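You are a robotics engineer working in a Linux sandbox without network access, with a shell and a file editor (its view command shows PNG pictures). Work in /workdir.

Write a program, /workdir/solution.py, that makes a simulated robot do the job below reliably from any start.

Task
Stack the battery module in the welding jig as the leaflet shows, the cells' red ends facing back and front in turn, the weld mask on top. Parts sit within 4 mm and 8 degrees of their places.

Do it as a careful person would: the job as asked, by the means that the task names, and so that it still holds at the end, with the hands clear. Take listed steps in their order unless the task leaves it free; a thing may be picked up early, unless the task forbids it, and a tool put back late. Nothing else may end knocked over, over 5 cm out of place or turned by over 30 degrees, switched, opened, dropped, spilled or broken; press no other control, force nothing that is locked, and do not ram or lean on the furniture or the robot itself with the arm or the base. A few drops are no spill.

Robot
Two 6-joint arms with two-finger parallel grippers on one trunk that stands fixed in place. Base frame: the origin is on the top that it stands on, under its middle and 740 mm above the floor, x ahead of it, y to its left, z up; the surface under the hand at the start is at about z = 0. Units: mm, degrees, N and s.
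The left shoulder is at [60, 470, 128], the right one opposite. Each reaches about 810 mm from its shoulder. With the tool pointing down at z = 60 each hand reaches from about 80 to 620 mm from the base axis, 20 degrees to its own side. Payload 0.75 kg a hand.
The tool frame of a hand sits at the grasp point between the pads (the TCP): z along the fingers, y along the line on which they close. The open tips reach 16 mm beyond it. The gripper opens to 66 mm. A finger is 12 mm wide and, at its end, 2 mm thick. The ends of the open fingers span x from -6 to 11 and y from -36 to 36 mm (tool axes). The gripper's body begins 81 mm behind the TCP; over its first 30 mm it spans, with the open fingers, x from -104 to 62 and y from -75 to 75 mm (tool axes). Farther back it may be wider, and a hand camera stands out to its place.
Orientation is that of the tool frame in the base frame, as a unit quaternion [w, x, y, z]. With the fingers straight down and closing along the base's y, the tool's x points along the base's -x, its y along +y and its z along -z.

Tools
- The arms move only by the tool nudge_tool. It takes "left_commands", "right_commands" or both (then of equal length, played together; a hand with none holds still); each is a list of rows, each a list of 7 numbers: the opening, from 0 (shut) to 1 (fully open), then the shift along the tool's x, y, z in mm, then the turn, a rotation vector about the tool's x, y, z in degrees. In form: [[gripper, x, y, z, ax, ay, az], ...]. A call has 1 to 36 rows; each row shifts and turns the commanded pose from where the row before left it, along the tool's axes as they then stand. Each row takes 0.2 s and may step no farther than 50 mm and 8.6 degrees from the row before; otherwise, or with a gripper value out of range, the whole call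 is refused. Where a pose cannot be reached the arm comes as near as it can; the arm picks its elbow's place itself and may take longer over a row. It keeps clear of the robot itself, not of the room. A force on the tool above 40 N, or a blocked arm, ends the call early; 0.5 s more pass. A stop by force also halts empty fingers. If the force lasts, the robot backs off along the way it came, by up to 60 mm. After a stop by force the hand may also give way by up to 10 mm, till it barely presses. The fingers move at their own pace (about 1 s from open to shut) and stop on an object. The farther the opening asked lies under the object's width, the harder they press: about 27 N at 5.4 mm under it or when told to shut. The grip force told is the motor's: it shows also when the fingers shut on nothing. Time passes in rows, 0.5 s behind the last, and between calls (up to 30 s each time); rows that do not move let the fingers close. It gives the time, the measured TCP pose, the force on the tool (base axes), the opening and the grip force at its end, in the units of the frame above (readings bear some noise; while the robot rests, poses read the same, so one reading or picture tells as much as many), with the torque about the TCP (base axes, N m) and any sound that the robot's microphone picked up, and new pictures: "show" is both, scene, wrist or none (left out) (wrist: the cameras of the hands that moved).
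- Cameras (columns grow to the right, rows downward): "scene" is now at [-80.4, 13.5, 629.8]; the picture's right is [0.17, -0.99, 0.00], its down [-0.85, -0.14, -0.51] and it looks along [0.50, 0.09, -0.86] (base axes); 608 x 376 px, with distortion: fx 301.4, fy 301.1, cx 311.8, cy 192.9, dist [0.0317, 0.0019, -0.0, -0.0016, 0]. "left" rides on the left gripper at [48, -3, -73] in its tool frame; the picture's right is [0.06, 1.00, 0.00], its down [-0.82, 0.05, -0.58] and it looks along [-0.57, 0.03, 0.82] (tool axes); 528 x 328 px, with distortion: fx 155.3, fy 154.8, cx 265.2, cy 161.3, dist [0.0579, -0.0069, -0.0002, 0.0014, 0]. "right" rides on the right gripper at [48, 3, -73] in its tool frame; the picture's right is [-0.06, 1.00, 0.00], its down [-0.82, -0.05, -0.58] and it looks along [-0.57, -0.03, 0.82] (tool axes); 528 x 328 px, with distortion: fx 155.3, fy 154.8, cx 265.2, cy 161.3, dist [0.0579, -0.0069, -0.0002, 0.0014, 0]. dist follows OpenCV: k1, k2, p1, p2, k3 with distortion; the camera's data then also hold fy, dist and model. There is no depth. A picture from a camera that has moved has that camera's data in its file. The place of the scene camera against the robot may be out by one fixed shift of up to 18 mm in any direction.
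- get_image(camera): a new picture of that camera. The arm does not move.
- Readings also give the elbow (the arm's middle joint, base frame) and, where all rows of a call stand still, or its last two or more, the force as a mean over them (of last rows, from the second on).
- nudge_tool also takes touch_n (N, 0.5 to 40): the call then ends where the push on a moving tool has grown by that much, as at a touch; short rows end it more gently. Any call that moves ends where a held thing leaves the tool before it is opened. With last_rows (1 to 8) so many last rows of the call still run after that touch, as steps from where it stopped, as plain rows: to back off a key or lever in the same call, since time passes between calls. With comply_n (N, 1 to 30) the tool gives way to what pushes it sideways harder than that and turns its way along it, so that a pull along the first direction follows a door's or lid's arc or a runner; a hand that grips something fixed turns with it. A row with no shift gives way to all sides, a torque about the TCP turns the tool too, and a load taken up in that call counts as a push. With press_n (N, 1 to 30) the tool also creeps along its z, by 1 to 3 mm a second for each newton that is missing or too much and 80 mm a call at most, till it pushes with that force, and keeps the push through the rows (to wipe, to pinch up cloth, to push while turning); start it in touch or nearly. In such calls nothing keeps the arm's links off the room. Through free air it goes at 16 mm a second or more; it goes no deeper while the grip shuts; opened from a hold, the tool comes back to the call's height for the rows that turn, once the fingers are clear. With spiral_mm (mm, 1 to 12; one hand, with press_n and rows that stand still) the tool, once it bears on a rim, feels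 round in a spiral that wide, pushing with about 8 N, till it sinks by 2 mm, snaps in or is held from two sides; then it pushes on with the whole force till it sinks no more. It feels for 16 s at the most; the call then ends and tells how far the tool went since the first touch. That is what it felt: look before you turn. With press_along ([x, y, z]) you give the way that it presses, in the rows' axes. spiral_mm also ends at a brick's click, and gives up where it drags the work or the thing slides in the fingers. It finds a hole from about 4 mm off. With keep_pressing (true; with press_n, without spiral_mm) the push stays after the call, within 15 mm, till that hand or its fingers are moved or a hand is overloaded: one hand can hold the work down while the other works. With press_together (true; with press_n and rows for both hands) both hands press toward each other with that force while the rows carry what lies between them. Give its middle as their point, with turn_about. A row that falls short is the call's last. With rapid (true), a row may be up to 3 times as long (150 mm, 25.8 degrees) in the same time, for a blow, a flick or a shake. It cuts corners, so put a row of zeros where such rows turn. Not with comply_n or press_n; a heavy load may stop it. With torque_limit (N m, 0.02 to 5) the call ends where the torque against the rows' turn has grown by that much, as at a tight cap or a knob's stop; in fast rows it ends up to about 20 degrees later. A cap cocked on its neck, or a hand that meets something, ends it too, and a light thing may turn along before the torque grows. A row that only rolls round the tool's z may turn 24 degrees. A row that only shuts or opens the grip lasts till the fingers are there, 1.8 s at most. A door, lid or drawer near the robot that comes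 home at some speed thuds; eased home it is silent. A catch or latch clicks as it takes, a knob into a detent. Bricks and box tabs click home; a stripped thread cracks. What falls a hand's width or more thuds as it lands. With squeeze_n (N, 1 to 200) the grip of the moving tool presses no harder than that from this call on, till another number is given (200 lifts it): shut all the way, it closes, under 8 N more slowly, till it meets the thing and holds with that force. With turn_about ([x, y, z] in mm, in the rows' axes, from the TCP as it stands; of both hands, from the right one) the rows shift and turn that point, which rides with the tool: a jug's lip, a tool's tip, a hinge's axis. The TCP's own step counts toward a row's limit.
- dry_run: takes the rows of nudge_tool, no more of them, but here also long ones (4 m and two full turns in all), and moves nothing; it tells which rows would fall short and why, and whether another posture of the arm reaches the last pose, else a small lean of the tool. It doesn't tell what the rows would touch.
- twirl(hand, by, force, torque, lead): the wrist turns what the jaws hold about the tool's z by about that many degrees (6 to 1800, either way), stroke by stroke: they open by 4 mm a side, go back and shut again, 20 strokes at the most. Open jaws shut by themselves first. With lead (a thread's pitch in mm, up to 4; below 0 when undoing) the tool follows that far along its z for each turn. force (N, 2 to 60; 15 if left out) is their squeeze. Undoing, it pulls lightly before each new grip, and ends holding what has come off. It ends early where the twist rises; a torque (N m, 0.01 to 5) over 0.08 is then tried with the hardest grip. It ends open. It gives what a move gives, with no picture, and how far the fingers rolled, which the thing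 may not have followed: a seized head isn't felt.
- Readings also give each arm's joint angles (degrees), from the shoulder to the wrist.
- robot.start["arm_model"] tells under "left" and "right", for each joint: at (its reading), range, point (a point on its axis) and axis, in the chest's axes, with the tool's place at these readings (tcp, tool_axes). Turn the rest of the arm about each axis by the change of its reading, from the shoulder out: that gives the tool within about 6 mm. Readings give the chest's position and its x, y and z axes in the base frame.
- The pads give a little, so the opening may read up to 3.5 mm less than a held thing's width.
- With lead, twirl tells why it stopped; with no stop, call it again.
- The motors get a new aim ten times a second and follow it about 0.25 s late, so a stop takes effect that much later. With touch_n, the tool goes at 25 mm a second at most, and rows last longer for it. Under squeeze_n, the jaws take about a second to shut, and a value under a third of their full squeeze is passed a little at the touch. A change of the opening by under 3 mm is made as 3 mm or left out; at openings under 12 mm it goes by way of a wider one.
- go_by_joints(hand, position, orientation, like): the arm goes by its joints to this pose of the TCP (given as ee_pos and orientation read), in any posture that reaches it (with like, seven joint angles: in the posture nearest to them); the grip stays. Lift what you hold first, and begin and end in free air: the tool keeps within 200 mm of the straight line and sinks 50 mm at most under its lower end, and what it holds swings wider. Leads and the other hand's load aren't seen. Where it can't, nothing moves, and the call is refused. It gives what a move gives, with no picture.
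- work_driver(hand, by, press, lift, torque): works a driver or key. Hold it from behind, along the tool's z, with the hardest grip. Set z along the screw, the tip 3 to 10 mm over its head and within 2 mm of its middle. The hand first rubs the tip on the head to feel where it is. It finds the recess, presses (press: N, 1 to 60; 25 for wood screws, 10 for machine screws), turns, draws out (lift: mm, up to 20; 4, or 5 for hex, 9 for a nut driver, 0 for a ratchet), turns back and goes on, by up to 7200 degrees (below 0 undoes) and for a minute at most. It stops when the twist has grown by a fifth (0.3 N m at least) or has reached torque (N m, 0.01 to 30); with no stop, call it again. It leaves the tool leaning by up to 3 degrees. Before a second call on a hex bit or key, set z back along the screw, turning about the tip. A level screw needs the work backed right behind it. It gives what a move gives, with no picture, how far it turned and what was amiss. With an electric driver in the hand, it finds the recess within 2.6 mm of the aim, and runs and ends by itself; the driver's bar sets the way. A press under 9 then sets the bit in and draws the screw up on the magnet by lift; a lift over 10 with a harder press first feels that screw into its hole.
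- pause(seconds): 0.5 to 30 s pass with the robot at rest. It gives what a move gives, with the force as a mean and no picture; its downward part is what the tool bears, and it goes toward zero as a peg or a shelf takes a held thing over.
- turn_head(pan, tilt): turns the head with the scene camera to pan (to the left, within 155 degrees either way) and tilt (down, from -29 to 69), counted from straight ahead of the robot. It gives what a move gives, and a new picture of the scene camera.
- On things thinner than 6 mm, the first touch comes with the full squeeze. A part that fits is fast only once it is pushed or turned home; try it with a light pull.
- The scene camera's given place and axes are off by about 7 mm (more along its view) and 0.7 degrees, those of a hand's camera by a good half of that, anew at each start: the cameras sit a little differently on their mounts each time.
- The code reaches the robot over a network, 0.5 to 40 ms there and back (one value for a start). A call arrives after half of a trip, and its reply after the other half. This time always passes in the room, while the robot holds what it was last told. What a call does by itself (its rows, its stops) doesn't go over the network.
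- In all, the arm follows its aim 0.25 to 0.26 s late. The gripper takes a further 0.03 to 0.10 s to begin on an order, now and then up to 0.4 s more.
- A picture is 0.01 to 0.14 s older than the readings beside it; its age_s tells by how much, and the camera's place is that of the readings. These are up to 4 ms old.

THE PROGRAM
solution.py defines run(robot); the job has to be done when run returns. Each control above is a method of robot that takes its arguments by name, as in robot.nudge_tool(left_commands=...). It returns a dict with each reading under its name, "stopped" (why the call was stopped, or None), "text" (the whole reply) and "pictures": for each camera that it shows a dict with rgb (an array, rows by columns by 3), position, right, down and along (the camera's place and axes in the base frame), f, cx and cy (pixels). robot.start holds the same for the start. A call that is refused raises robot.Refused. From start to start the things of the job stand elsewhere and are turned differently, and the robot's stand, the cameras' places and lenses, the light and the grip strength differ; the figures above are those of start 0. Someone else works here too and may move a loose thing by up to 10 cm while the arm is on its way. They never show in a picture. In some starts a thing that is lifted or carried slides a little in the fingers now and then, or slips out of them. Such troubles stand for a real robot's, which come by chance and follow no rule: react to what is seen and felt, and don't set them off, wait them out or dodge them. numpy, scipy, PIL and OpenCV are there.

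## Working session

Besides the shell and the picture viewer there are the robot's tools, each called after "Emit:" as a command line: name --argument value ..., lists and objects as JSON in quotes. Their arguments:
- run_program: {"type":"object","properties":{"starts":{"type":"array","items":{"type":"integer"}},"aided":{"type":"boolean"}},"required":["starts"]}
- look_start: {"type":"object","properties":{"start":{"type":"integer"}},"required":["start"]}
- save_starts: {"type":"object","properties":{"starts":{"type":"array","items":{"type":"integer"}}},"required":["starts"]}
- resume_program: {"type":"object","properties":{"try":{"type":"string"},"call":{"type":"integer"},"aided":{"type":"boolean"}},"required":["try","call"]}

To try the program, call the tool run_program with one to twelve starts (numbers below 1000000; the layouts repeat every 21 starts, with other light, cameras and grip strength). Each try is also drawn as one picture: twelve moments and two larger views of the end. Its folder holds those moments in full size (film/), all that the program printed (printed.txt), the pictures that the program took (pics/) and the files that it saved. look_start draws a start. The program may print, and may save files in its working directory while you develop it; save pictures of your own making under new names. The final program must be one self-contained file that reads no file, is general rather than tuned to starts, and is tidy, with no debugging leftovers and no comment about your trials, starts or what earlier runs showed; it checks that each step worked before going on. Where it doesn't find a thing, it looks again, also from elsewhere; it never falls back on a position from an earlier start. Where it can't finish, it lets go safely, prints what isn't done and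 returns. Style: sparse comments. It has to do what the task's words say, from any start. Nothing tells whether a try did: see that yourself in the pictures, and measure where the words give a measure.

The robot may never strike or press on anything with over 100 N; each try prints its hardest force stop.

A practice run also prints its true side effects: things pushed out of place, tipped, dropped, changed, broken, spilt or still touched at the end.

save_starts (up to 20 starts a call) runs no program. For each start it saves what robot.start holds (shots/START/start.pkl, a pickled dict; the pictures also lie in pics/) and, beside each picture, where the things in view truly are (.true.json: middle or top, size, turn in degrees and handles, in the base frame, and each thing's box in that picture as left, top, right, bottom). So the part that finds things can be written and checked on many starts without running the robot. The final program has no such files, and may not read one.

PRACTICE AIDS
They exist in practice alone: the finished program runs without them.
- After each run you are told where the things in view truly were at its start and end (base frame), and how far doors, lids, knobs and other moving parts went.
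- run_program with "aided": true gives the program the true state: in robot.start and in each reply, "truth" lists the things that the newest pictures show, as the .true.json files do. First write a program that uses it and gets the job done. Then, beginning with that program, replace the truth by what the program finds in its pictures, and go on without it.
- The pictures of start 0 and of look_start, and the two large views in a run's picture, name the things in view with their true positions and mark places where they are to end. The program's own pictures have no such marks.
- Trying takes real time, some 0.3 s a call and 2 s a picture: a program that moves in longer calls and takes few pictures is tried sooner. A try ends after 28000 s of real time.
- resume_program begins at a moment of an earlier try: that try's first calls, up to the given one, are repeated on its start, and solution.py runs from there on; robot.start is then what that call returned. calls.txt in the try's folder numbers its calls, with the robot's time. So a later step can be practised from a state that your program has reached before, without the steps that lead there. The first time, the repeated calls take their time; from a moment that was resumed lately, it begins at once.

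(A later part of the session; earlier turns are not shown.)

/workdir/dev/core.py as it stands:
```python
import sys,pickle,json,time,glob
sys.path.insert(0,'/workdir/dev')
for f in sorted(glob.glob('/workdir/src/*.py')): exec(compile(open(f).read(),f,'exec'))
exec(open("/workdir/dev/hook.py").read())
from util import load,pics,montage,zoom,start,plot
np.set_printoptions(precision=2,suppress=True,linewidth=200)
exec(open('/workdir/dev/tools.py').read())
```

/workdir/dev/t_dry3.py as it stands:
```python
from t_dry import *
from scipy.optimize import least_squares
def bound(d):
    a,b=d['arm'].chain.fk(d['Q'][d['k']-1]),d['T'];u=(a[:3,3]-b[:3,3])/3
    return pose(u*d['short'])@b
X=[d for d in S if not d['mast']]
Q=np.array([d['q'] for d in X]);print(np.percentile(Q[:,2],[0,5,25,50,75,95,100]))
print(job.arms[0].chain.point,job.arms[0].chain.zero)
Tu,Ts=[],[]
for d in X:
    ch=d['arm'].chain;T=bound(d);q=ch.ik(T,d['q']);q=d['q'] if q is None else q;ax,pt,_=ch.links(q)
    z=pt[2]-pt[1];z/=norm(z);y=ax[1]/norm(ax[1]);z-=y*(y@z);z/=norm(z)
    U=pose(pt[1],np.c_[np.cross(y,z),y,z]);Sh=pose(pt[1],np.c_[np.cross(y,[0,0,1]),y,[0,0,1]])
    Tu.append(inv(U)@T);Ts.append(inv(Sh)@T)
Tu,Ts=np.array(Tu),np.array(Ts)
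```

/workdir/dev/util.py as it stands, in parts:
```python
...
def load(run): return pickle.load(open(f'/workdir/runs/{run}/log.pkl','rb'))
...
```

```bash
cd /workdir; cat -n src/i_job.py
```

```text
     1	
     2	
     3	# ---------------------------------------------------------------- the job
     4	
     5	class Place:
     6	    """Where a part is to be put: its pose in the base, and the rims it passes on the way down.
     7	
     8	    A rim is its height over the seat and the edges of the part's underside that may be tipped in first."""
     9	
    10	    def __init__(self, base, T, rims=()):
    11	        self.base, self.T, self.rims = base, T, rims
    12	        self.height = rims[0][0] if rims else 0
    13	
    14	
    15	class Setting:
    16	    """Putting down the part that an arm holds."""
    17	
    18	    def __init__(self, job, arm, place, turn):
    19	        self.job, self.world, self.arm, self.thing, self.place = job, job.world, arm, arm.held, place
    20	        self.turn = pose(R=place.T[:3, :3]) @ pose(yaw=turn)
    21	
    22	    def seat(self):
    23	        return self.job.seat(self.place) @ pose(R=self.place.T[:3, :3].T)
    24	
    25	    def tool(self, height=0, motion=np.eye(4)):
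    26	        return self.seat() @ raised(motion, height) @ self.turn @ inv(self.world.belief[self.thing])
    27	
    28	    def point(self, edge=(0, 0, 0)):
    29	        return apply(self.world.belief[self.thing] @ inv(self.turn), edge)
    30	
    31	    def height(self):
    32	        return (inv(self.seat()) @ self.world.where(self.thing))[2, 3]
    33	
    34	    def highest(self):
    35	        """The height of the highest corner of the underside."""
    36	        return apply(inv(self.seat()) @ self.world.where(self.thing), self.thing.shape.foot)[:, 2].max()
    37	
    38	    def look(self):
    39	        view = self.arm.look()
    40	        self.job.check_held(self.arm, view)
    41	        if self.place.base:
    42	            self.world.see(view, self.place.base, .35)
    43	
    44	    def hover(self, height):
    45	        self.arm.move(self.tool(height), 8)
    46	        self.arm.touching = False
    47	        self.look()
    48	
    49	    def peck(self, rim, shift):
    50	        """Hovers just over the rim and dips."""
    51	        for _ in range(2):
    52	            ready = self.arm.settle(self.tool(rim + 2.5, pose(shift)), self.point(), across=.55, turn=.7, tries=6)
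    53	            if ready:
    54	                break
    55	        note('  peck', ready, self.arm.miss(self.tool(rim + 2.5), self.point()))  #dev
    56	        self.arm.plunge(self.height() - rim + 6, self.point())
    57	
    58	    def tip_in(self, rim, edge):
    59	        """Dips one edge in, slides it against its wall, and rights the part on the way down."""
    60	        edge = np.array(edge, float)
    61	        way = edge / norm(edge)
    62	
    63	        def tool(tilt, offset, depth):
    64	            R = rot(np.cross([0, 0, 1], way) * tilt * np.degrees(2 / norm(edge)))
    65	            return self.tool(rim - depth, pose(edge + offset * way, R) @ pose(-edge))
    66	
    67	        path = [tool(*step) for step in ((1, -3, -3), (1, -3, 2), (1, 2.5, 2.2), (.6, 2.5, 5), (0, 2, 10), (0, 0, 14))]
    68	        if any(self.arm.joints_for(T, self.arm.q) is None for T in path):
    69	            return self.peck(rim, (0, 0, 0))
    70	        self.arm.move(path[0], 6)
    71	        self.arm.settle(path[0], self.point(edge), across=1.5, height=2, turn=1.5, tries=3)
    72	        self.arm.settle(path[1], self.point(edge), across=1.5, height=.8, turn=1.5, tries=3)
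    73	        note('  tipped', self.arm.miss(path[1], self.point(edge)))  #dev
    74	        self.arm.travel(self.arm.line(path[1], path[2]), 3)
    75	        self.arm.touching = True
    76	        note('  slid', self.arm.miss(path[1], self.point(edge)))  #dev
    77	        self.arm.travel([q for a, b in zip(path[2:], path[3:]) for q in self.arm.line(a, b)], 4)
    78	
    79	    def enter(self, rim, edges):
    80	        shifts = [(0, 0, 0)] * 3 + [(0, .7, 0), (0, -.7, 0), (.7, 0, 0), (-.7, 0, 0), (0, 1.3, 0), (0, -1.3, 0), (0, 0, 0)]
    81	        for attempt, shift in enumerate(shifts):
    82	            self.hover(rim + 6)
    83	            if edges and attempt % 3 < 2:
    84	                self.tip_in(rim, edges[attempt % len(edges)])
    85	            else:
    86	                self.peck(rim, shift)
    87	            if self.height() < rim - 2:
    88	                self.look()
    89	            note('entry', rim, attempt, self.height() - rim, self.highest() - rim, self.arm.miss(self.tool(self.height()), self.point()))  #dev
    90	            if self.highest() < rim - 1.5:
    91	                return
    92	        raise Trouble(f'the {self.thing.kind} does not go in')
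    93	
    94	    def sink(self):
    95	        """Goes down to the seat by stages, and gives up where the part catches."""
    96	        for _ in range(6):
    97	            if self.height() > 12:
    98	                goal = max(self.height() - 18, 4)
    99	                self.arm.move(self.tool(goal), 6)
   100	                miss = self.arm.miss(self.tool(goal), self.point())
   101	                note('  sink', goal, miss)  #dev
   102	                if miss[2] < -11 or norm(miss[:2]) > 7:
   103	                    return False
   104	        for attempt, shift in enumerate(((0, 0, 0), (0, 0, 0), (0, 2, 0), (0, -2, 0), (2, 0, 0), (-2, 0, 0))):
   105	            if attempt:
   106	                self.arm.move(self.tool(self.height() + 2), 4)
   107	            self.arm.move(self.tool(-3 - min(attempt, 2), pose(shift)), 4)
   108	            self.arm.touching = True
   109	            self.look()
   110	            note('seat', self.height(), self.highest(), self.arm.miss(self.tool(), self.point()))  #dev
   111	            if self.highest() < min(2.4 + .4 * attempt, 3.6):
   112	                return True
   113	        return False
   114	
   115	    def lower(self):
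   116	        for _ in range(3):
   117	            for rim, edges in self.place.rims:
   118	                self.enter(rim, edges)
   119	            if self.sink():
   120	                return self.arm.relax()
   121	        raise Trouble(f'the {self.thing.kind} does not go down')
   122	
   123	
   124	class Job(Rig):
   125	
   126	    # ---- planning
   127	
   128	    def seat(self, place):
   129	        return self.belief[place.base] @ place.T if place.base else place.T
   130	
   131	    def access(self, arm, tool, rise, width, room):
   132	        """The cost of coming straight down to a pose of the tool."""
   133	        balls, q, cost = hand_balls(width), None, 0.0
   134	        for height in (0, rise / 2, rise):
   135	            q = arm.joints_for(raised(tool, height), q)
   136	            if q is None or q[2] < 20:
   137	                return np.inf
   138	            gap = room.clearance(raised(tool, height), balls, floor=False)
   139	            if gap < 1.5:
   140	                return np.inf
   141	            margin = np.minimum(q - arm.chain.low, arm.chain.high - q).min()
   142	            cost = max(cost, max(0, 42 - q[2]) ** 2 / 60 + max(0, 8 - margin) / 2 + max(0, 5 - gap))
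   143	        return cost
   144	
   145	    @staticmethod
   146	    def depth(thing, grip):
   147	        """How far the fingertips reach down the thing."""
   148	        return thing.shape.top - apply(grip.T, TIPS)[2]
   149	
   150	    def takes(self, thing, start, skew=False):
   151	        """Ways to take a thing at the pose `start`: cost, arm and grip."""
   152	        room = Room(self.world, [thing])
   153	        ways = [(grip.cost + self.access(arm, flat(start) @ grip.approach, self.depth(thing, grip) + 30, grip.gap, room)
   154	                 + norm(start[:2, 3] - arm.shoulder[:2]) / 100 + 3 * thing.failed.count((arm, grip)), arm, grip)
   155	                for arm in self.arms for grip in thing.shape.grips if bool(grip.skew) == skew]
   156	        return sorted((way for way in ways if way[0] < np.inf), key=lambda way: way[0])
   157	
   158	    def plan(self, thing, takes, place):
   159	        """The best of these ways to carry a thing to a place: cost, thing, arm, grip, and the turn of one that has no front."""
   160	        room, best = Room(self.world, [thing]), (np.inf,)
   161	        for cost, arm, grip in takes:
   162	            for turn in range(0, 360, thing.shape.period) if cost < best[0] else ():
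   163	                total = cost + self.access(arm, self.seat(place) @ pose(yaw=turn) @ grip.T, place.height + 18, grip.release, room)
   164	                if total < best[0]:
   165	                    best = total, thing, arm, grip, turn
   166	        return best
   167	
   168	    def stops(self, thing):
   169	        """Places where one hand may leave a thing for the other, the best first."""
   170	        world = self.world
   171	        if thing.kind == 'plate':
   172	            taken = [self.belief[t][1, 3] for t in world.known() if t.base is self.jig and t is not thing]
   173	            free = sorted((y for y in SLOTS if all(abs(y - other) > 10 for other in taken)), key=lambda y: abs(y + self.belief[self.jig][1, 3]))
   174	            yield from (Place(self.jig, pose([0, y, FLOOR]), [(WALL_TOP - FLOOR, ())]) for y in free)
   175	            return
   176	        room, balls = Room(world, [thing]), shape_balls(thing.shape)
   177	        spots = [(x, y) for x in range(60, 441, 20) for y in range(-160, 161, 20)]
   178	        spots.sort(key=lambda p: np.hypot(p[0] - 60, abs(p[1]) + 470))
   179	        for margin, stride in ((40, 1), (20, 3)):
   180	            poses = (pose([x, y, 0], yaw=yaw) for x, y in spots[::stride] for yaw in range(0, thing.shape.period, 45))
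   181	            yield from itertools.islice((Place(None, T) for T in poses if room.clearance(T, balls, floor=False) >= margin), 80)
   182	
   183	    # ---- handling
   184	
   185	    def sight(self, arm, thing, doubt, wide=None):
   186	        view = arm.look()
   187	        if thing.base and not self.world.see(view, thing.base, .35) and thing.base is not self.jig:
   188	            return False
   189	        if wide:
   190	            return self.world.see_either(view, thing, spread(doubt), spread(wide))
   191	        return self.world.see(view, thing, doubt=spread(doubt))
   192	
   193	    def check_held(self, arm, view):
   194	        """Makes sure that the fingers still have their thing, and sees how it sits in them."""
   195	        if arm.width < arm.grip.least:
   196	            raise Trouble(f'the {arm.held.kind} slipped out')
   197	        return self.world.see_held(view, arm.held)
   198	
   199	    def pick(self, arm, thing, grip):
   200	        world, depth = self.world, self.depth(thing, grip)
   201	
   202	        def tool(height=0):
   203	            return raised(flat(world.where(thing)) @ grip.approach, height)
   204	
   205	        thing.failed.append((arm, grip))
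   206	        arm.opening = grip.gap
   207	        self.go(arm, tool(depth + 30))
   208	        if not self.sight(arm, thing, [1.5, 1.5, .3, .1, .1, 1.5], None if thing.base else [6, 6, .3, .1, .1, 7]):
   209	            raise Missing(thing)
   210	        arm.move(tool(depth + 8))
   211	        if not self.sight(arm, thing, [.3, .3, .1, 0, 0, .3]):
   212	            raise Missing(thing)
   213	        arm.settle(tool(depth + 5), across=1.2, height=2.5, turn=1.2)
   214	        arm.move(tool(1), 8)
   215	        arm.settle(tool(), across=.9, height=.9, turn=.8)
   216	        note('grip miss', arm.miss(tool(), TIPS))  #dev
   217	        arm.set_opening(0)
   218	        note('width', arm.width)  #dev
   219	        if not grip.least < arm.width < grip.thick + 2 + grip.skew / 4:
   220	            raise Trouble(f'the fingers did not get the {thing.kind}')
   221	        rims = [(thing.base.shape.top - thing.base.shape.holds[2], ())] if thing.base and thing.base.shape.holds else ()
   222	        thing.haunts = [thing.place or Place(thing.base, flat(self.belief[thing]), rims)]
   223	        miss = untwist(inv(PADS) @ inv(arm.tool()) @ world.where(thing) @ grip.approach @ PADS) * [1, 0, 1, 0, 1, 0]
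   224	        held = PADS @ twist(miss) @ inv(PADS) @ inv(grip.T)
   225	        self.belief.set(thing, held, spread([1, .2, .8, .5 + grip.skew / 5, 1.5, .6 + grip.skew / 3], inv(held) @ PADS))
   226	        thing.holder, thing.base, arm.held, arm.grip = arm, None, thing, grip
   227	        arm.rise(35)
   228	        self.check_held(arm, arm.look())
   229	        left = thing.shape.top - apply(inv(self.belief[thing]), TIPS)[2]
   230	        note('depth', depth, left)  #dev
   231	        if left < .5 * depth:
   232	            raise Trouble(f'the {thing.kind} hangs too low in the fingers')
   233	
   234	    def put(self, arm, place, turn=0):
   235	        thing, setting = arm.held, Setting(self, arm, place, turn)
   236	        thing.haunts = [place, *thing.haunts[-1:]]
   237	        self.go(arm, setting.tool(place.height + 18))
   238	        setting.look()
   239	        setting.lower()
   240	        arm.set_opening(arm.grip.release)
   241	        thing.holder, arm.held, thing.place, thing.failed = None, None, place, []
   242	        sigmas = [.8, .8, 1.2, .7, .7, 1] if place.base else [2, 2, .5, .2, .2, 2 + arm.grip.skew / 3]
   243	        self.world.locate(thing, place.T @ pose(yaw=turn), sigmas, place.base)
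   244	        arm.rise(self.depth(thing, arm.grip) + 20)
   245	        seen = self.sight(arm, thing, [0] * 6, [2, 2, 4, 3, 3, 3])
   246	        note('placed', thing.kind, seen, untwist(inv(place.T @ pose(yaw=turn)) @ self.belief[thing]))  #dev
   247	        if not seen:
   248	            raise Missing(thing)
   249	
   250	    def carry(self, plan, place):
   251	        _, thing, arm, grip, turn = plan
   252	        note('carry', thing.kind, arm.hand, plan[0], untwist(place.T), 'lean', tilt_of(grip.T @ pose(R=DOWN)), grip.thick, grip.skew)  #dev
   253	        self.pick(arm, thing, grip)
   254	        self.put(arm, place, turn)
   255	
   256	    def sits(self, thing, place):
   257	        miss = untwist(inv(self.seat(place)) @ self.world.where(thing))
   258	        return norm(miss[:3]) < 3 and np.hypot(norm(miss[3:5]), wrap(miss[5], thing.shape.period)) < 5
   259	
   260	    def bring(self, things, place):
   261	        """Carries one of the things to the place, or, where no hand can do so well, to a stop on the way."""
   262	        world = self.world
   263	        takes = {t: self.takes(t, world.where(t)) for t in things}
   264	        direct = min((self.plan(t, takes[t], place) for t in things), key=lambda plan: plan[0])
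   265	        for thing in sorted(things, key=lambda t: takes[t][0][0] if takes[t] else np.inf) if direct[0] > 14 else ():
   266	            ways = takes[thing] or self.takes(thing, world.where(thing), skew=True)
   267	            for stop in self.stops(thing) if ways else ():
   268	                first = self.plan(thing, ways, stop)
   269	                if first[0] < min(direct[0], ways[0][0] + 10) and self.plan(thing, self.takes(thing, self.seat(stop)), place)[0] < 13:
   270	                    return self.carry(first, stop)
   271	        if direct[0] == np.inf:
   272	            raise Trouble(f'no hand can bring the {things[0].kind} to its place')
   273	        self.carry(direct, place)
   274	
   275	    def set_down(self, arm):
   276	        """Puts what an arm holds back where it came from, or on a free spot."""
   277	        thing, room, tries = arm.held, Room(self.world), 0
   278	        for place in itertools.chain(thing.haunts[-1:], self.stops(thing)):
   279	            for turn in range(0, 360, thing.shape.period):
   280	                if self.access(arm, Setting(self, arm, place, turn).tool(), place.height + 18, arm.grip.release, room) < np.inf:
   281	                    try:
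   282	                        return self.put(arm, place, turn)
   283	                    except Trouble:
   284	                        tries += 1
   285	                        if not arm.held or tries > 2:
   286	                            raise
   287	                        self.back_off(arm)
   288	
   289	    def back_off(self, arm):
   290	        """Lifts a hand straight up, till it and its load are clear."""
   291	        arm.relax()
   292	        if arm.held and arm.width < arm.grip.least:
   293	            thing, T = arm.held, self.world.where(arm.held)
   294	            thing.holder = arm.held = thing.place = None
   295	            self.world.locate(thing, T, ROUGH)
   296	            thing.lost = True
   297	        if not arm.held and arm.opening == 0:
   298	            arm.set_opening(min(OPEN, arm.width + 10))
   299	        for _ in range(8):
   300	            if Room(self.world).clearance(arm.tool(), self.balls(arm)) > 12 or arm.rise(20) < 10:
   301	                break
   302	
   303	    def recover(self, trouble):
   304	        for arm in self.arms:
   305	            if not arm.parked:
   306	                self.back_off(arm)
   307	            if arm.held:
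   308	                self.set_down(arm)
   309	        if isinstance(trouble, Missing):
   310	            thing, base = trouble.thing, trouble.thing.base
   311	            if base and base.shape.holds:
   312	                view = self.close_view(self.world.where(base)[:3, 3], (240, 280, 320))
   313	                if not (view and self.world.see(view, base, doubt=spread([3, 3, 0, 0, 0, 2]))):
   314	                    thing = base
   315	            if base and thing is not base:
   316	                thing.haunts.insert(0, thing.place or Place(base, self.belief[thing]))
   317	            thing.lost = True
   318	
   319	    def refind(self, thing):
   320	        """Looks for a lost thing in the places where it may have settled, then everywhere."""
   321	        world, last = self.world, self.world.where(thing)[:3, 3]
   322	        for place in (p for p in thing.haunts if p.base and norm(self.seat(p)[:2, 3] - last[:2]) < 60):
   323	            view = self.close_view(apply(self.seat(place), [0, 0, thing.shape.top]), (150, 180, 210, 250))
   324	            if view:
   325	                world.see(view, place.base, .35)
   326	                world.locate(thing, place.T, [3, 3, 3, 2, 2, 3], place.base)
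   327	                thing.lost, thing.place = not world.see(view, thing), place
   328	                if not thing.lost:
   329	                    return
   330	        thing.haunts, thing.place = [], None
   331	        self.search([thing], last if last.any() else None)
   332	
   333	    def fill(self, kind, place):
   334	        world, failures, pending = self.world, 0, None
   335	        for _ in range(16):
   336	            try:
   337	                if pending:
   338	                    self.recover(pending)
   339	                    pending = None
   340	                wanted = [t for t in world.things if t.kind == kind and not t.done]
   341	                for thing in world.things:
   342	                    if thing.lost and (thing.shape.holds and any(t.base is thing for t in wanted) or thing in wanted and thing.haunts):
   343	                        self.refind(thing)
   344	                if not any(t in world.known() for t in wanted):
   345	                    self.refind(wanted[0])
   346	                things = [t for t in wanted if t in world.known()]
   347	                if not things:
   348	                    raise Trouble(f'no {kind} was found')
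   349	                there = [t for t in things if t.place is place]
   350	                if there and self.sits(there[0], place):
   351	                    there[0].done = True
   352	                    return
   353	                self.bring(there or things, place)
   354	            except Trouble as trouble:
   355	                note('TROUBLE', trouble)  #dev
   356	                failures, pending = failures + 1, trouble
   357	                if failures > 6:
   358	                    raise
   359	        raise Trouble(f'the {kind} does not sit right')
   360	
   361	    def steps(self):
   362	        def at(x, y, z, rims, yaw=0):
   363	            return Place(self.jig, pose([x, y, z], yaw=yaw), rims)
   364	
   365	        def cell(k):
   366	            top = (108, [(0, np.sign(BAYS[k]) * 14, 0)]) if k in (0, 5) else (102, [(0, 14, 0), (0, -14, 0)])
   367	            return at(0, BAYS[k], FLOOR, [top, (WALL_TOP - FLOOR, [(28, 0, 0), (-28, 0, 0)])], 180 * (k % 2))
   368	
   369	        def link(x, y):
   370	            return at(x, y, FLOOR + 113.2, [(6.8, ())])
   371	
   372	        side = np.sign(self.belief[next(t for t in self.world.things if t.kind == 'rack')][1, 3])
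   373	        return [*(('plate', at(0, y, FLOOR, [(WALL_TOP - FLOOR, ())])) for y in SLOTS * -side),
   374	                *(('cell', cell(k)) for k in (0, 2, 4, 1, 3, 5)),
   375	                ('carrier', at(0, 0, FLOOR + 108.6, [(39.4, ())])),
   376	                *(('link', link(STUD_X, y)) for y in SLOTS[::2]),
   377	                *(('link', link(-STUD_X, y)) for y in SLOTS[1::2]),
   378	                ('black link', link(-STUD_X, 3 * PITCH)), ('red link', link(-STUD_X, -3 * PITCH)),
   379	                ('mask', at(0, 0, FLOOR + 115.2, [(16.4, ())]))]
   380	
   381	    def work(self):
   382	        self.survey()
   383	        self.todo = self.steps()
   384	        self.finish()
   385	
   386	    def finish(self):
   387	        while self.todo:
   388	            checkpoint(self)  #dev
   389	            self.fill(*self.todo[0])
   390	            self.todo.pop(0)
   391	
   392	    def withdraw(self):
   393	        """Leaves both hands empty and clear."""
   394	        for arm in self.arms:
   395	            for step in (self.back_off, self.set_down, self.back_off, self.park):
   396	                try:
   397	                    if not arm.parked and (arm.held or step != self.set_down):
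   398	                        step(arm)
   399	                except Trouble as trouble:
   400	                    print(f'While withdrawing, {trouble}.')
   401	
   402	
   403	def run(robot):
   404	    job = Job(robot)
   405	    try:
   406	        job.work()
   407	    except Trouble as trouble:
   408	        left = ', '.join(kind for kind, _ in job.todo) or 'all parts'
   409	        print(f'Stopped because {trouble}. Not placed: {left}.')
   410	    job.withdraw()
```

```bash
cd /workdir; cat dev/hook.py dev/fake.py dev/sum.sh dev/n.sh dev/pall.sh dev/ed.py; cat dev/t_plan.py; cat dev/x_dry.py
```

```text
import pickle, time, traceback, os
np.set_printoptions(precision=1, suppress=True, linewidth=200)
CALLS, NOTES, FITS, ARMS = [], [], [], []
def note(*a):
    s = f'{len(CALLS)} ' + ' '.join(f'{x:.2f}' if isinstance(x, (float, np.floating)) else str(x) for x in a)
    NOTES.append(s)
def note_fit(view, thing, fit):
    d = untwist(inv(fit.guess) @ fit.T)
    r = dict(call=view.call, cam=getattr(view.source, 'hand', 'scene'), kind=thing.kind, held=bool(thing.holder), score=fit.score, seen=fit.seen, T=fit.T, guess=fit.guess,
             prior=fit.prior, cov=fit.cov, C=view.T.copy(), width=view.width, mount=view.mount, others=[(next(k for k, v in SHAPES.items() if v is s), T) for s, T in fit.others],
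             hidden=np.packbits(view.hidden))
    if hasattr(fit, 'edges'): r.update(uv=fit.edges.uv.astype('float32'), offset=fit.offset.astype('float32'))
    FITS.append(r)
    note('  fit', len(FITS) - 1, thing.kind, 'held' if thing.holder else '', fit.score, int(fit.seen), d, 'chi', float(np.sqrt(d @ np.linalg.solve(fit.prior, d))))
def note_arm(arm):
    ARMS.append(dict(call=len(CALLS), hand=arm.hand, q=arm.q.copy(), command=np.array(arm.command), side=arm.side.copy(), band=arm.band.copy(), tool=arm.tool()))
import io
class Saver(pickle.Pickler):
    def persistent_id(self, o):
        if isinstance(o, type) and globals().get(o.__name__) is o: return ('cls', o.__name__)
        if isinstance(o, Shape): return ('shape', next(k for k, v in SHAPES.items() if v is o))
        if isinstance(o, Recorder) or type(o).__name__ == 'Fake': return ('robot', 0)
def checkpoint(job):
    f = io.BytesIO(); Saver(f).dump(job); STATES[len(CALLS)] = f.getvalue(); note('checkpoint', len(job.todo))
def restore(data, robot):
    class Loader(pickle.Unpickler):
        def persistent_load(self, p): return globals()[p[1]] if p[0] == 'cls' else SHAPES[p[1]] if p[0] == 'shape' else robot
    return Loader(io.BytesIO(data)).load()
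STATES = {}
class Recorder:
    def __init__(self, robot):
        self.inner, self.start, self.Refused = robot, robot.start, robot.Refused
    def __getattr__(self, name):
        f = getattr(self.inner, name)
        def call(**k):
            r = f(**k)
            d = {a: b for a, b in r.items() if a not in ('pictures',)}
            d['pictures'] = {c: {a: b for a, b in p.items() if a != 'rgb'} for c, p in r.get('pictures', {}).items()}
            CALLS.append((name, k, d))
            if r.get('stopped'): note('STOPPED', r['stopped'])
            return r
        return call
def dev_run(robot, main):
    t = time.time(); c = time.process_time()
    try:
        main(Recorder(robot))
    except Exception:
        note(traceback.format_exc()); print(traceback.format_exc()[-120:])
    print('calls', len(CALLS), 'wall', int(time.time() - t), 'cpu', int(time.process_time() - c))
    open('notes.txt', 'w').write('\n'.join(NOTES) + '\n')
    start = dict(robot.start); start['pictures'] = {c: {a: b for a, b in p.items() if a != 'rgb'} for c, p in start.get('pictures', {}).items()}
    pickle.dump(dict(calls=CALLS, fits=FITS, arms=ARMS, start=start, states=STATES), open('log.pkl', 'wb'))
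from core import *
class Fake:
    """arms with a band of friction, blind: for testing the planning"""
    class Refused(Exception): pass
    def __init__(s,i):
        s.start=start(i);s.d={k:v for k,v in s.start.items()};s.n=0
        s.ch={h:Chain(s.start['arm_model'][h],np.array(s.start['chest position'],float)) for h in('left','right')}
        s.q={h:np.array(s.start[h+'_joint angles'])[JOINTS] for h in s.ch};s.c=dict(s.q);s.rows=0;s.thick=0
    def nudge_tool(s,show=None,**k):
        for h in s.ch:
            for r in k.get(h+'_commands',[]):
                assert norm(r[1:4])<=50 and norm(r[4:])<=8.6,r
                c=s.ch[h].solve(s.ch[h].fk(s.c[h])@twist(np.array(r[1:])),s.c[h]);assert c is not None
                s.c[h]=c;q=s.q[h]=np.clip(s.q[h],c-BAND,c+BAND)
                T=s.ch[h].fk(q);x,y,z,w=Rotation.from_matrix(T[:3,:3]).as_quat();s.rows+=1
                s.d.update({h+'_ee_pos':T[:3,3],h+'_orientation':[w,x,y,z],h+'_joint angles':np.insert(q,2,0),h+'_gripper_width':max(r[0]*66,s.thick)})
        s.n+=1
        return dict(s.d,stopped=None,pictures={})
    def turn_head(s,**k): return dict(s.d)
# sum.sh prefix : troubles per run
for d in /workdir/runs/$1*; do echo "== $(basename $d) first carry at $(grep -m1 ' carry ' $d/notes.txt | cut -d' ' -f1), carries $(grep -c ' carry ' $d/notes.txt), re-entries $(grep ' entry ' $d/notes.txt | awk '$4>0' | wc -l), seats $(grep -c ' seat ' $d/notes.txt)"
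grep -E "TROUBLE|shifted|Error|placed .* False" $d/notes.txt | sed -E 's/  +/ /g; s/\[ /[/g; s/ \]/]/g; s/TROUBLE/T/' | cut -c1-${W:-75} | awk '{printf "%s | ",$0} END{print ""}'; done
# n.sh run from to [exclude-regex]
awk -v a=${2:-0} -v b=${3:-99999} '$1+0>=a && $1+0<=b && $1 ~ /^[0-9]+$/' /workdir/runs/$1/notes.txt | grep -vE "${4:- try |  fit }" | sed -E 's/  +/ /g; s/\[ /[/g; s/ \]/]/g' | cut -c1-${W:-130}
cd /workdir/dev; export OMP_NUM_THREADS=1 OPENBLAS_NUM_THREADS=1
(timeout 560 python t_plan.py $1 > /tmp/p1.txt 2>&1 & timeout 560 python t_plan.py $2 > /tmp/p2.txt 2>&1; wait; cat /tmp/p1.txt /tmp/p2.txt | grep -v '^ ' | grep -v Trace| cut -c1-260)
def sub(f,a,b,n=1):
    f='/workdir/src/'+f if '/' not in f else f
    s=open(f).read(); assert a in s,(f,a); open(f,'w').write(s.replace(a,b) if n==0 else s.replace(a,b,n))
def cut(f,a,b,new=''):
    f='/workdir/src/'+f if '/' not in f else f
    s=open(f).read(); i=s.index(a); j=s.index(b,i) if b else len(s); open(f,'w').write(s[:i]+new+s[j:])
from fake import *
def truth(i):
    out=[]
    for c in('scene','left','right'):
        for t in json.load(open(f'/workdir/shots/{i}/pics/000_{c}.true.json'))['things']:
            if t['centre'] not in [o['centre'] for o in out]: out.append(t)
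    return out
import core
core.checkpoint=lambda job:None
def one(i):
    NOTES.clear();r=Fake(i);job=Job(r);w=job.world
    real=World.see
    World.see=lambda self,view,thing,*a,**k: real(self,view,thing,*a,**k) if isinstance(view.source,Head) else True
    World.see_held=World.see_either=lambda *a:True
    Arm.look=lambda self:type('V',(),dict(source=self))()
    def search(things,near=None,limit=None):
        for t in truth(i):
            k={'cell link':'link','black end lug':'black link','red end lug':'red link'}.get(t['name'])
            th=next((x for x in things if x.lost and x.kind==k),None)
            if th: w.locate(th,pose([*t['centre'][:2],0],yaw=t['yaw']+90),ROUGH)
    job.search=search
    oc=job.carry;out=[]
    def carry(o,p):
        job.cur=p;r.thick=o[3].thick;out.append(f"{o[1].kind[:2]}{o[2].hand[0]}{'' if p is job.todo[0][1] else '*'}{o[0]:.0f}/{tilt_of(o[3].T@pose(R=DOWN)):.0f}{'x' if o[3].thick==14.8 else ''}{'s' if o[3].skew else ''}");oc(o,p)
    job.carry=carry;t=time.time();ob=job.fill
    def recover(tr): raise tr
    job.recover=recover;job.search=lambda things,near=None,limit=None:search(things) if len(things)>1 else None
    def fill(k,p):
        try: ob(k,p)
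        except Trouble as e:
            if 'was found' in str(e): return
            if 'no hand' in str(e): out.append('!!'+k);return
            raise
    job.fill=fill
    try: job.work()
    except Trouble as e: out.append(str(e));traceback.print_exc(limit=-3)
    World.see=real
    print(i,untwist(job.belief[job.jig])[:2].round(),' '.join(o for o in out if not re.match(r'(pl|ce|li|ca|ma)[lr]\d/0',o)),'calls',r.n,int(time.time()-t),'s',flush=True)
    return job
import re
if __name__=='__main__':
    for i in map(int,sys.argv[1:]): one(i)
import re
def real_run(robot):
    job=Job(robot);out=[];rng=np.random.default_rng(1);room=Room(job.world)
    t=time.time()
    while len(out)<1400 and time.time()-t<900:
        arm=job.arms[int(rng.random()<.25)];side=np.sign(arm.shoulder[1]);mast=rng.random()<.4
        centre=np.array([0,0,0.]) if mast else np.r_[arm.shoulder[:2],0]
        az=side*rng.uniform(-50,120) if mast else -side*rng.uniform(-30,115)
        u=np.array([np.cos(az*RAD),np.sin(az*RAD),0]);z=rng.choice([rng.uniform(15,70),rng.uniform(15,220)])
        R=rot([0,0,rng.uniform(0,360)])@rot([rng.choice([0,rng.uniform(-14,14)]),rng.choice([0,rng.uniform(-35,35),rng.uniform(-35,35)]),0])@DOWN
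        w=rng.choice([16,24,40,66]);B=hand_balls(w)
        r=next((r for r in range(40,330,5) if room.clearance(pose(centre+u*r+[0,0,z],R),B,False)>=39.9),None)
        if r is None: continue
        r+=15;P=[pose(centre+u*(r-3*k)+[0,0,z],R) for k in range(31)]
        q=arm.chain.ik(P[0])
        if q is None: continue
        Q=[q]
        for T in P[1:]:
            q=arm.chain.ik(T,Q[-1])
            if q is None: break
            Q.append(q)
        if len(Q)<8: continue
        up=arm.chain.ik(raised(P[0],80),Q[0])
        if up is None: continue
        way=[arm.q+(up-arm.q)*s for s in (.25,.5,.75,1)]
        Ps=[arm.chain.fk(q) for q in [arm.q,*way,*Q]]
        rows=[[w/66,*map(float,untwist(inv(a)@b))] for a,b in zip(Ps,Ps[1:])]
        try: text=robot.inner.dry_run(**{arm.hand+'_commands':rows})['text']
        except robot.Refused as e: continue
        out.append(dict(hand=arm.hand,mast=mast,w=w,Q=np.array(Q),text=text))
    pickle.dump(out,open('dry.pkl','wb'));print(len(out))
```

```bash
cd /workdir/dev; python - <<'E'
import pickle,re,collections
d=pickle.load(open('../runs/019_start42/dry.pkl','rb'))
print(len(d))
c=collections.Counter(re.sub(r'[-\d.]+','#',x['text'])[:10]+re.sub(r'(#, )+','',re.sub(r'[-\d.]+','#',x['text']))[10:400] for x in d)
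for k,v in c.most_common(12): print(v,repr(k))
print([x['text'] for x in d if 'body' in x['text']][:2])
E
cat t_oor.py; cat t_dry4.py; python t_oor.py 017_start22 017_start42 017_start44 017_start28 017_start25 | cut -c1-220
```

```text
1400
457 "left hand would fall short: row # (row #: the arm would meet the robot's body; short by # mm and # degrees; no clear posture reaches the last pose from here)"
420 'every row is in reach'
208 "left hand would fall short: row # (row #: the arm would meet the robot's body; short by # mm and # degrees; no clear posture reaches the last pose from here; it does with the tool turned by [#] degrees about the base axes)"
168 "right hand would fall short: row # (row #: the arm would meet the robot's body; short by # mm and # degrees; no clear posture reaches the last pose from here)"
71 "right hand would fall short: row # (row #: the arm would meet the robot's body; short by # mm and # degrees; no clear posture reaches the last pose from here; it does with the tool turned by [#] degrees about the base axes)"
30 'left hand would fall short: row # (row #: the arm would meet the other arm; short by # mm and # degrees; another posture of the arm reaches the last pose)'
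18 "left hand would fall short: row # (row #: the arm would meet the robot's body; short by # mm and # degrees; another posture of the arm reaches the last pose)"
15 'left hand would fall short: row # (row #: the arm would meet the other arm; short by # mm and # degrees; no clear posture reaches the last pose from here; it does with the tool turned by [#] degrees about the base axes)'
8 'left hand would fall short: row # (row #: the arm would meet the other arm; short by # mm and # degrees; no clear posture reaches the last pose from here)'
5 "right hand would fall short: row # (row #: the arm would meet the robot's body; short by # mm and # degrees; another posture of the arm reaches the last pose)"
["left hand would fall short: row 25, 26, 27, 28, 29, 30, 31, 32, 33, 34, 35 (row 25: the arm would meet the robot's body; short by 4.0 mm and 0.0 degrees; no clear posture reaches the last pose from here)", "left hand would fall short: row 29, 30, 31, 32, 33, 34, 35 (row 29: the arm would meet the robot's body; short by 3.0 mm and 0.0 degrees; no clear posture reaches the last pose from here)"]
from core import *
for run in sys.argv[1:]:
    L=load(run);print(run)
    for a in L['arms']:
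        n,k,d=L['calls'][a['call']-1]
        why=d['stopped'] or next((key for key in d if 'out of reach' in key),None)
        if why: print(a['call'],a['hand'][0],len(k[a['hand']+'_commands']),'q',a['q'].round(),'cmd',a['command'].round(),untwist(a['tool'])[:3].round(),(why+' '+str(d.get(why,'')))[-110:])
from t_dry3 import *
W=np.array([d['w'] for d in X],float)
def hand(p):
    return np.array([(x,s*y,z,r) for x,y,z,r in p.reshape(-1,4) for s in (-1,-.5,0,.5,1)])
def cyl(X,r,top):
    a=np.hypot(X[...,0],X[...,1])-r;b=X[...,2]-top
    return np.hypot(np.maximum(a,0),np.maximum(b,0))+np.minimum(np.maximum(a,b),0)
def box(X,x,y,top,low):
    d=np.stack([X[...,0]-x,np.abs(X[...,1])-y,np.maximum(X[...,2]-top,low-X[...,2])],-1)
    return norm(np.maximum(d,0),-1)+np.minimum(d.max(-1),0)
NB=14
def f(p,det=False):
    B=hand(p[NB:]);U,Sh=(np.einsum('nij,kj->nki',T[:,:3,:3],B[:,:3])+T[:,None,:3,3] for T in (Tu,Ts))
    G=np.stack([cyl(Sh,p[0],p[1]),cyl(Sh,p[2],p[3]),box(Sh,p[4],p[5],p[6],-60),box(U,p[7],p[8],p[9],p[10]),box(U,p[11],p[12],p[13],0)],-1)-B[None,:,3,None]
    if det: return G.reshape(len(Tu),-1,5,5).min(2).reshape(len(Tu),-1).argmin(1)
    return G.min((1,2))
p0=np.array([85,-45,110,-110,35,50,20, 25,50,80,-20, 15,20,300,  0,85,-125,15, 20,60,-95,10, -20,60,-95,10, 45,10,-80,10, 0,5,-170,30, 0,30,-50,10, 5,15,5,5],float)
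rng=np.random.default_rng(0);best=None
for it in range(10):
    o=least_squares(lambda p:np.r_[f(p),.05*(p-p0)],(best.x if best is not None and it%3 else p0)+rng.normal(size=len(p0))*7*(it>0),loss='soft_l1',f_scale=2,max_nfev=30)
    if best is None or o.cost<best.cost: best=o
p=best.x;print(p[:NB].round());print(p[NB:].reshape(-1,4).round());r=f(p);print(np.percentile(r,[0,1,5,25,50,75,95,99,100]))
k=f(p,True);print(collections.Counter(zip((k//5).tolist(),(k%5).tolist())))
for i in np.argsort(-r)[:12]: d=X[i];print(round(r[i]),d['hand'],d['w'],d['q'].round(),Ts[i][:3,3].round(),k[i]//5,k[i]%5)
017_start22
539 r 14 q [ 34. -30. 151.   2.  58. -49.] cmd [ 32. -31. 153.   1.  58. -50.] [ 196. -374.   65.] ed as far as the arm can row 13 (row 13: the arm would meet the robot's body; short by 3.0 mm and 0.0 degrees)
557 r 4 q [ 70.  17.  76.  -2.  95. -11.] cmd [ 72.  18.  76.  -0.  91. -11.] [212. -78. 186.] l passed its limit at 52 N (the readings are from after the stop); the commanded pose is now the measured one 
567 r 1 q [ 43. -17. 152.  -3.  48. -35.] cmd [ 43. -15. 153.  -3.  47. -35.] [ 195. -356.   23.] l passed its limit at 40 N (the readings are from after the stop); the commanded pose is now the measured one 
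601 r 4 q [ 70.  16.  77.  -2.  94. -11.] cmd [ 71.  17.  77.   0.  90. -11.] [209. -77. 185.] stopped in row 4 (right hand): the arm was blocked; the commanded pose is now the measured one 
607 r 5 q [ 41. -19. 153.  -2.  48. -37.] cmd [ 40. -17. 154.  -3.  47. -38.] [ 191. -364.   23.] l passed its limit at 44 N (the readings are from after the stop); the commanded pose is now the measured one 
629 r 5 q [ 37. -25. 153.   1.  52. -43.] cmd [ 37. -24. 154.   1.  51. -42.] [ 192. -372.   40.] ched as far as the arm can row 4 (row 4: the arm would meet the robot's body; short by 3.0 mm and 0.0 degrees)
631 r 5 q [ 38. -26. 152.  -4.  58. -38.] cmd [ 39. -27. 151.  -8.  63. -36.] [ 189. -388.   49.] ched as far as the arm can row 3 (row 3: the arm would meet the robot's body; short by 4.0 mm and 1.0 degrees)
017_start42
824 l 5 q [ 46. -28. 151.   7.  65.  31.] cmd [ 47. -23. 154.   8.  59.  31.] [147. 353.  62.] ched as far as the arm can row 1 (row 1: the arm would meet the robot's body; short by 7.0 mm and 2.0 degrees)
826 l 5 q [ 46. -28. 151.   7.  65.  31.] cmd [ 41. -18. 147.  12.  71.  23.] [146. 353.  62.] ow 1 (left hand): the arm was blocked (arm near the robot's body); the commanded pose is now the measured one 
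830 l 4 q [  38.  -12.  144.   14.   77. -161.] cmd [  39.   -7.  146.   14.   72. -163.] [135. 354.  59.] ched as far as the arm can row 2 (row 2: the arm would meet the robot's body; short by 9.0 mm and 1.0 degrees)
837 l 4 q [ 37.  -6. 145.  15.  70.  16.] cmd [ 37.  -3. 146.  15.  67.  15.] [143. 352.  32.] ched as far as the arm can row 2 (row 2: the arm would meet the robot's body; short by 5.0 mm and 0.0 degrees)
840 l 7 q [ 38. -12. 145.  13.  74.  19.] cmd [ 47. -28. 151.   8.  66.  31.] [142. 354.  54.] ched as far as the arm can row 3 (row 3: the arm would meet the robot's body; short by 2.0 mm and 5.0 degrees)
842 l 4 q [ 38. -12. 145.  13.  74.  19.] cmd [ 41. -20. 147.  11.  71.  23.] [142. 354.  53.] ched as far as the arm can row 2 (row 2: the arm would meet the robot's body; short by 2.0 mm and 3.0 degrees)
844 l 35 q [  39.  -14.  143.   14.   80. -160.] cmd [  38.  -12.  144.   14.   77. -161.] [133. 354.  72.] ed as far as the arm can row 34 (row 34: the arm would meet the robot's body; short by 7.0 mm and 0.0 degrees)
017_start44
820 l 16 q [  92.    8.  118.   -6.   34. -164.] cmd [  93.   10.  116.   -6.   33. -163.] [61. 70. 52.] ed as far as the arm can row 15 (row 15: the arm would meet the robot's body; short by 9.0 mm and 0.0 degrees)
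822 l 1 q [  92.    8.  118.   -6.   34. -164.] cmd [  93.   10.  116.   -6.   33. -163.] [61. 70. 52.] hed as far as the arm can row 1 (row 1: the arm would meet the robot's body; short by 14.0 mm and 1.0 degrees)
824 l 1 q [  92.    8.  118.   -6.   33. -164.] cmd [  93.   10.  116.   -6.   33. -163.] [61. 69. 53.] hed as far as the arm can row 1 (row 1: the arm would meet the robot's body; short by 15.0 mm and 1.0 degrees)
826 l 1 q [  92.    8.  118.   -6.   34. -164.] cmd [  93.   10.  116.   -6.   33. -163.] [61. 69. 53.] hed as far as the arm can row 1 (row 1: the arm would meet the robot's body; short by 14.0 mm and 1.0 degrees)
828 l 1 q [  92.    8.  118.   -6.   33. -164.] cmd [  93.   10.  116.   -6.   33. -163.] [62. 69. 53.] hed as far as the arm can row 1 (row 1: the arm would meet the robot's body; short by 12.0 mm and 1.0 degrees)
830 l 1 q [  92.    8.  118.   -6.   33. -164.] cmd [  93.   10.  116.   -6.   33. -163.] [61. 68. 53.] hed as far as the arm can row 1 (row 1: the arm would meet the robot's body; short by 15.0 mm and 1.0 degrees)
832 l 1 q [  92.    8.  118.   -6.   34. -164.] cmd [  93.   10.  116.   -6.   33. -163.] [62. 68. 53.] hed as far as the arm can row 1 (row 1: the arm would meet the robot's body; short by 13.0 mm and 1.0 degrees)
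017_start28
1031 l 6 q [ 21. -27. 152.   3.  56. -80.] cmd [ 21. -25. 153.   3.  54. -81.] [212. 406.  50.] ched as far as the arm can row 5 (row 5: the arm would meet the robot's body; short by 3.0 mm and 0.0 degrees)
1039 l 6 q [ 18. -27. 152.   3.  57.  96.] cmd [ 18. -25. 154.   3.  54.  96.] [213. 415.  51.] ched as far as the arm can row 4 (row 4: the arm would meet the robot's body; short by 3.0 mm and 0.0 degrees)
1047 l 6 q [ 17. -28. 153.   2.  57. -84.] cmd [ 17. -25. 154.   3.  55. -85.] [213. 419.  51.] ched as far as the arm can row 4 (row 4: the arm would meet the robot's body; short by 3.0 mm and 0.0 degrees)
1056 l 2 q [ 25. -26. 152.   3.  56. -77.] cmd [ 25. -24. 153.   3.  54. -77.] [208. 395.  50.] ched as far as the arm can row 1 (row 1: the arm would meet the robot's body; short by 4.0 mm and 0.0 degrees)
017_start25
625 r 5 q [ 44. -20. 153.  19.  61.  41.] cmd [ 44. -18. 153.  19.  59.  41.] [ 117. -336.   41.] ched as far as the arm can row 4 (row 4: the arm would meet the robot's body; short by 4.0 mm and 0.0 degrees)
```

```bash
cd /workdir; W=170 bash dev/n.sh 017_start22 535 570 ' try ' ; cat dev/sf.py
```

```text
538 fit 243 jig 0.46 81 [0.1 -0.2 -0.2 -0.1 -0. -0.1] chi 0.67
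538 fit 244 cell 0.66 124 [0.2 -0.6 0.6 0.2 0.2 0.3] chi 1.04
538 placed cell True [0.2 -0.5 0.5 0.2 0.2 0.3]
538 checkpoint 9
538 carry carrier right 4.47 [0. 0. 120.6 0. 0. 0.] lean 0.00 10.20 0.00
539 TROUBLE the right arm stopped: right hand out of reach, approached as far as the arm can
540 carry carrier right 4.51 [0. 0. 120.6 0. 0. 0.] lean 0.00 10.20 0.00
542 fit 245 carrier 0.72 256 [0.9 0.4 0.1 0. -0.1 -0.] chi 0.63
544 fit 246 carrier 0.71 202 [-0.1 -0.3 0.1 -0. -0. -0.1] chi 0.77
549 grip miss [0. -0.1 0.5 0.1 0.2 -0.3]
550 width 10.10
552 fit 247 carrier held 0.66 138 [0. 1. -1.4 4. -0.2 0.3] chi 2.74
552 depth 7.30 7.34
554 fit 248 carrier held 0.12 138 [-0. 0.5 -0.4 0.2 -0. 0.] chi 1.46
554 fit 249 jig 0.00 0 [0. 0. 0. 0. 0. 0.] chi 0.00
556 fit 250 carrier held 0.10 136 [-0.2 -0.1 -0.3 0. 0.1 -0.] chi 1.27
556 fit 251 jig 0.00 0 [0. 0. 0. 0. 0. 0.] chi 0.00
557 STOPPED stopped in row 3 (right hand): the force on the tool passed its limit at 52 N (the readings are from after the stop); the commanded pose is now the measured o
557 TROUBLE the right arm stopped: stopped in row 3 (right hand): the force on the tool passed its limit at 52 N (the readings are from after the stop); the commanded pos
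561 fit 252 carrier held 0.16 136 [-0.1 -0.3 -0.1 -0.2 0. 0.2] chi 1.48
562 sink 4 [0.9 -1.2 0.2 0.1 0.1 -0.2]
564 fit 253 carrier held 0.27 136 [-0.1 0.1 -1.2 0.4 -0. -0.] chi 2.52
564 seat 2.22 2.57 [0.8 -1.4 -2.2 0.2 -0. -0.2]
567 STOPPED stopped in row 1 (right hand): the force on the tool passed its limit at 40 N (the readings are from after the stop); the commanded pose is now the measured o
570 carry carrier right 5.03 [0. 0. 120.6 0. 0. 0.] lean 10.00 10.20 0.00
from core import *
a=sys.argv[1:];k=dict(x.split('=') for x in a if '=' in x)
showfits(a[0],[int(x) for x in a[1:] if '=' not in x],**{n:eval(v) for n,v in k.items()})
```

```bash
cd /workdir/dev; python sf.py 017_start22 246 247 248 250 252 253 s=2 cols=2
```

```text
(no output)
```

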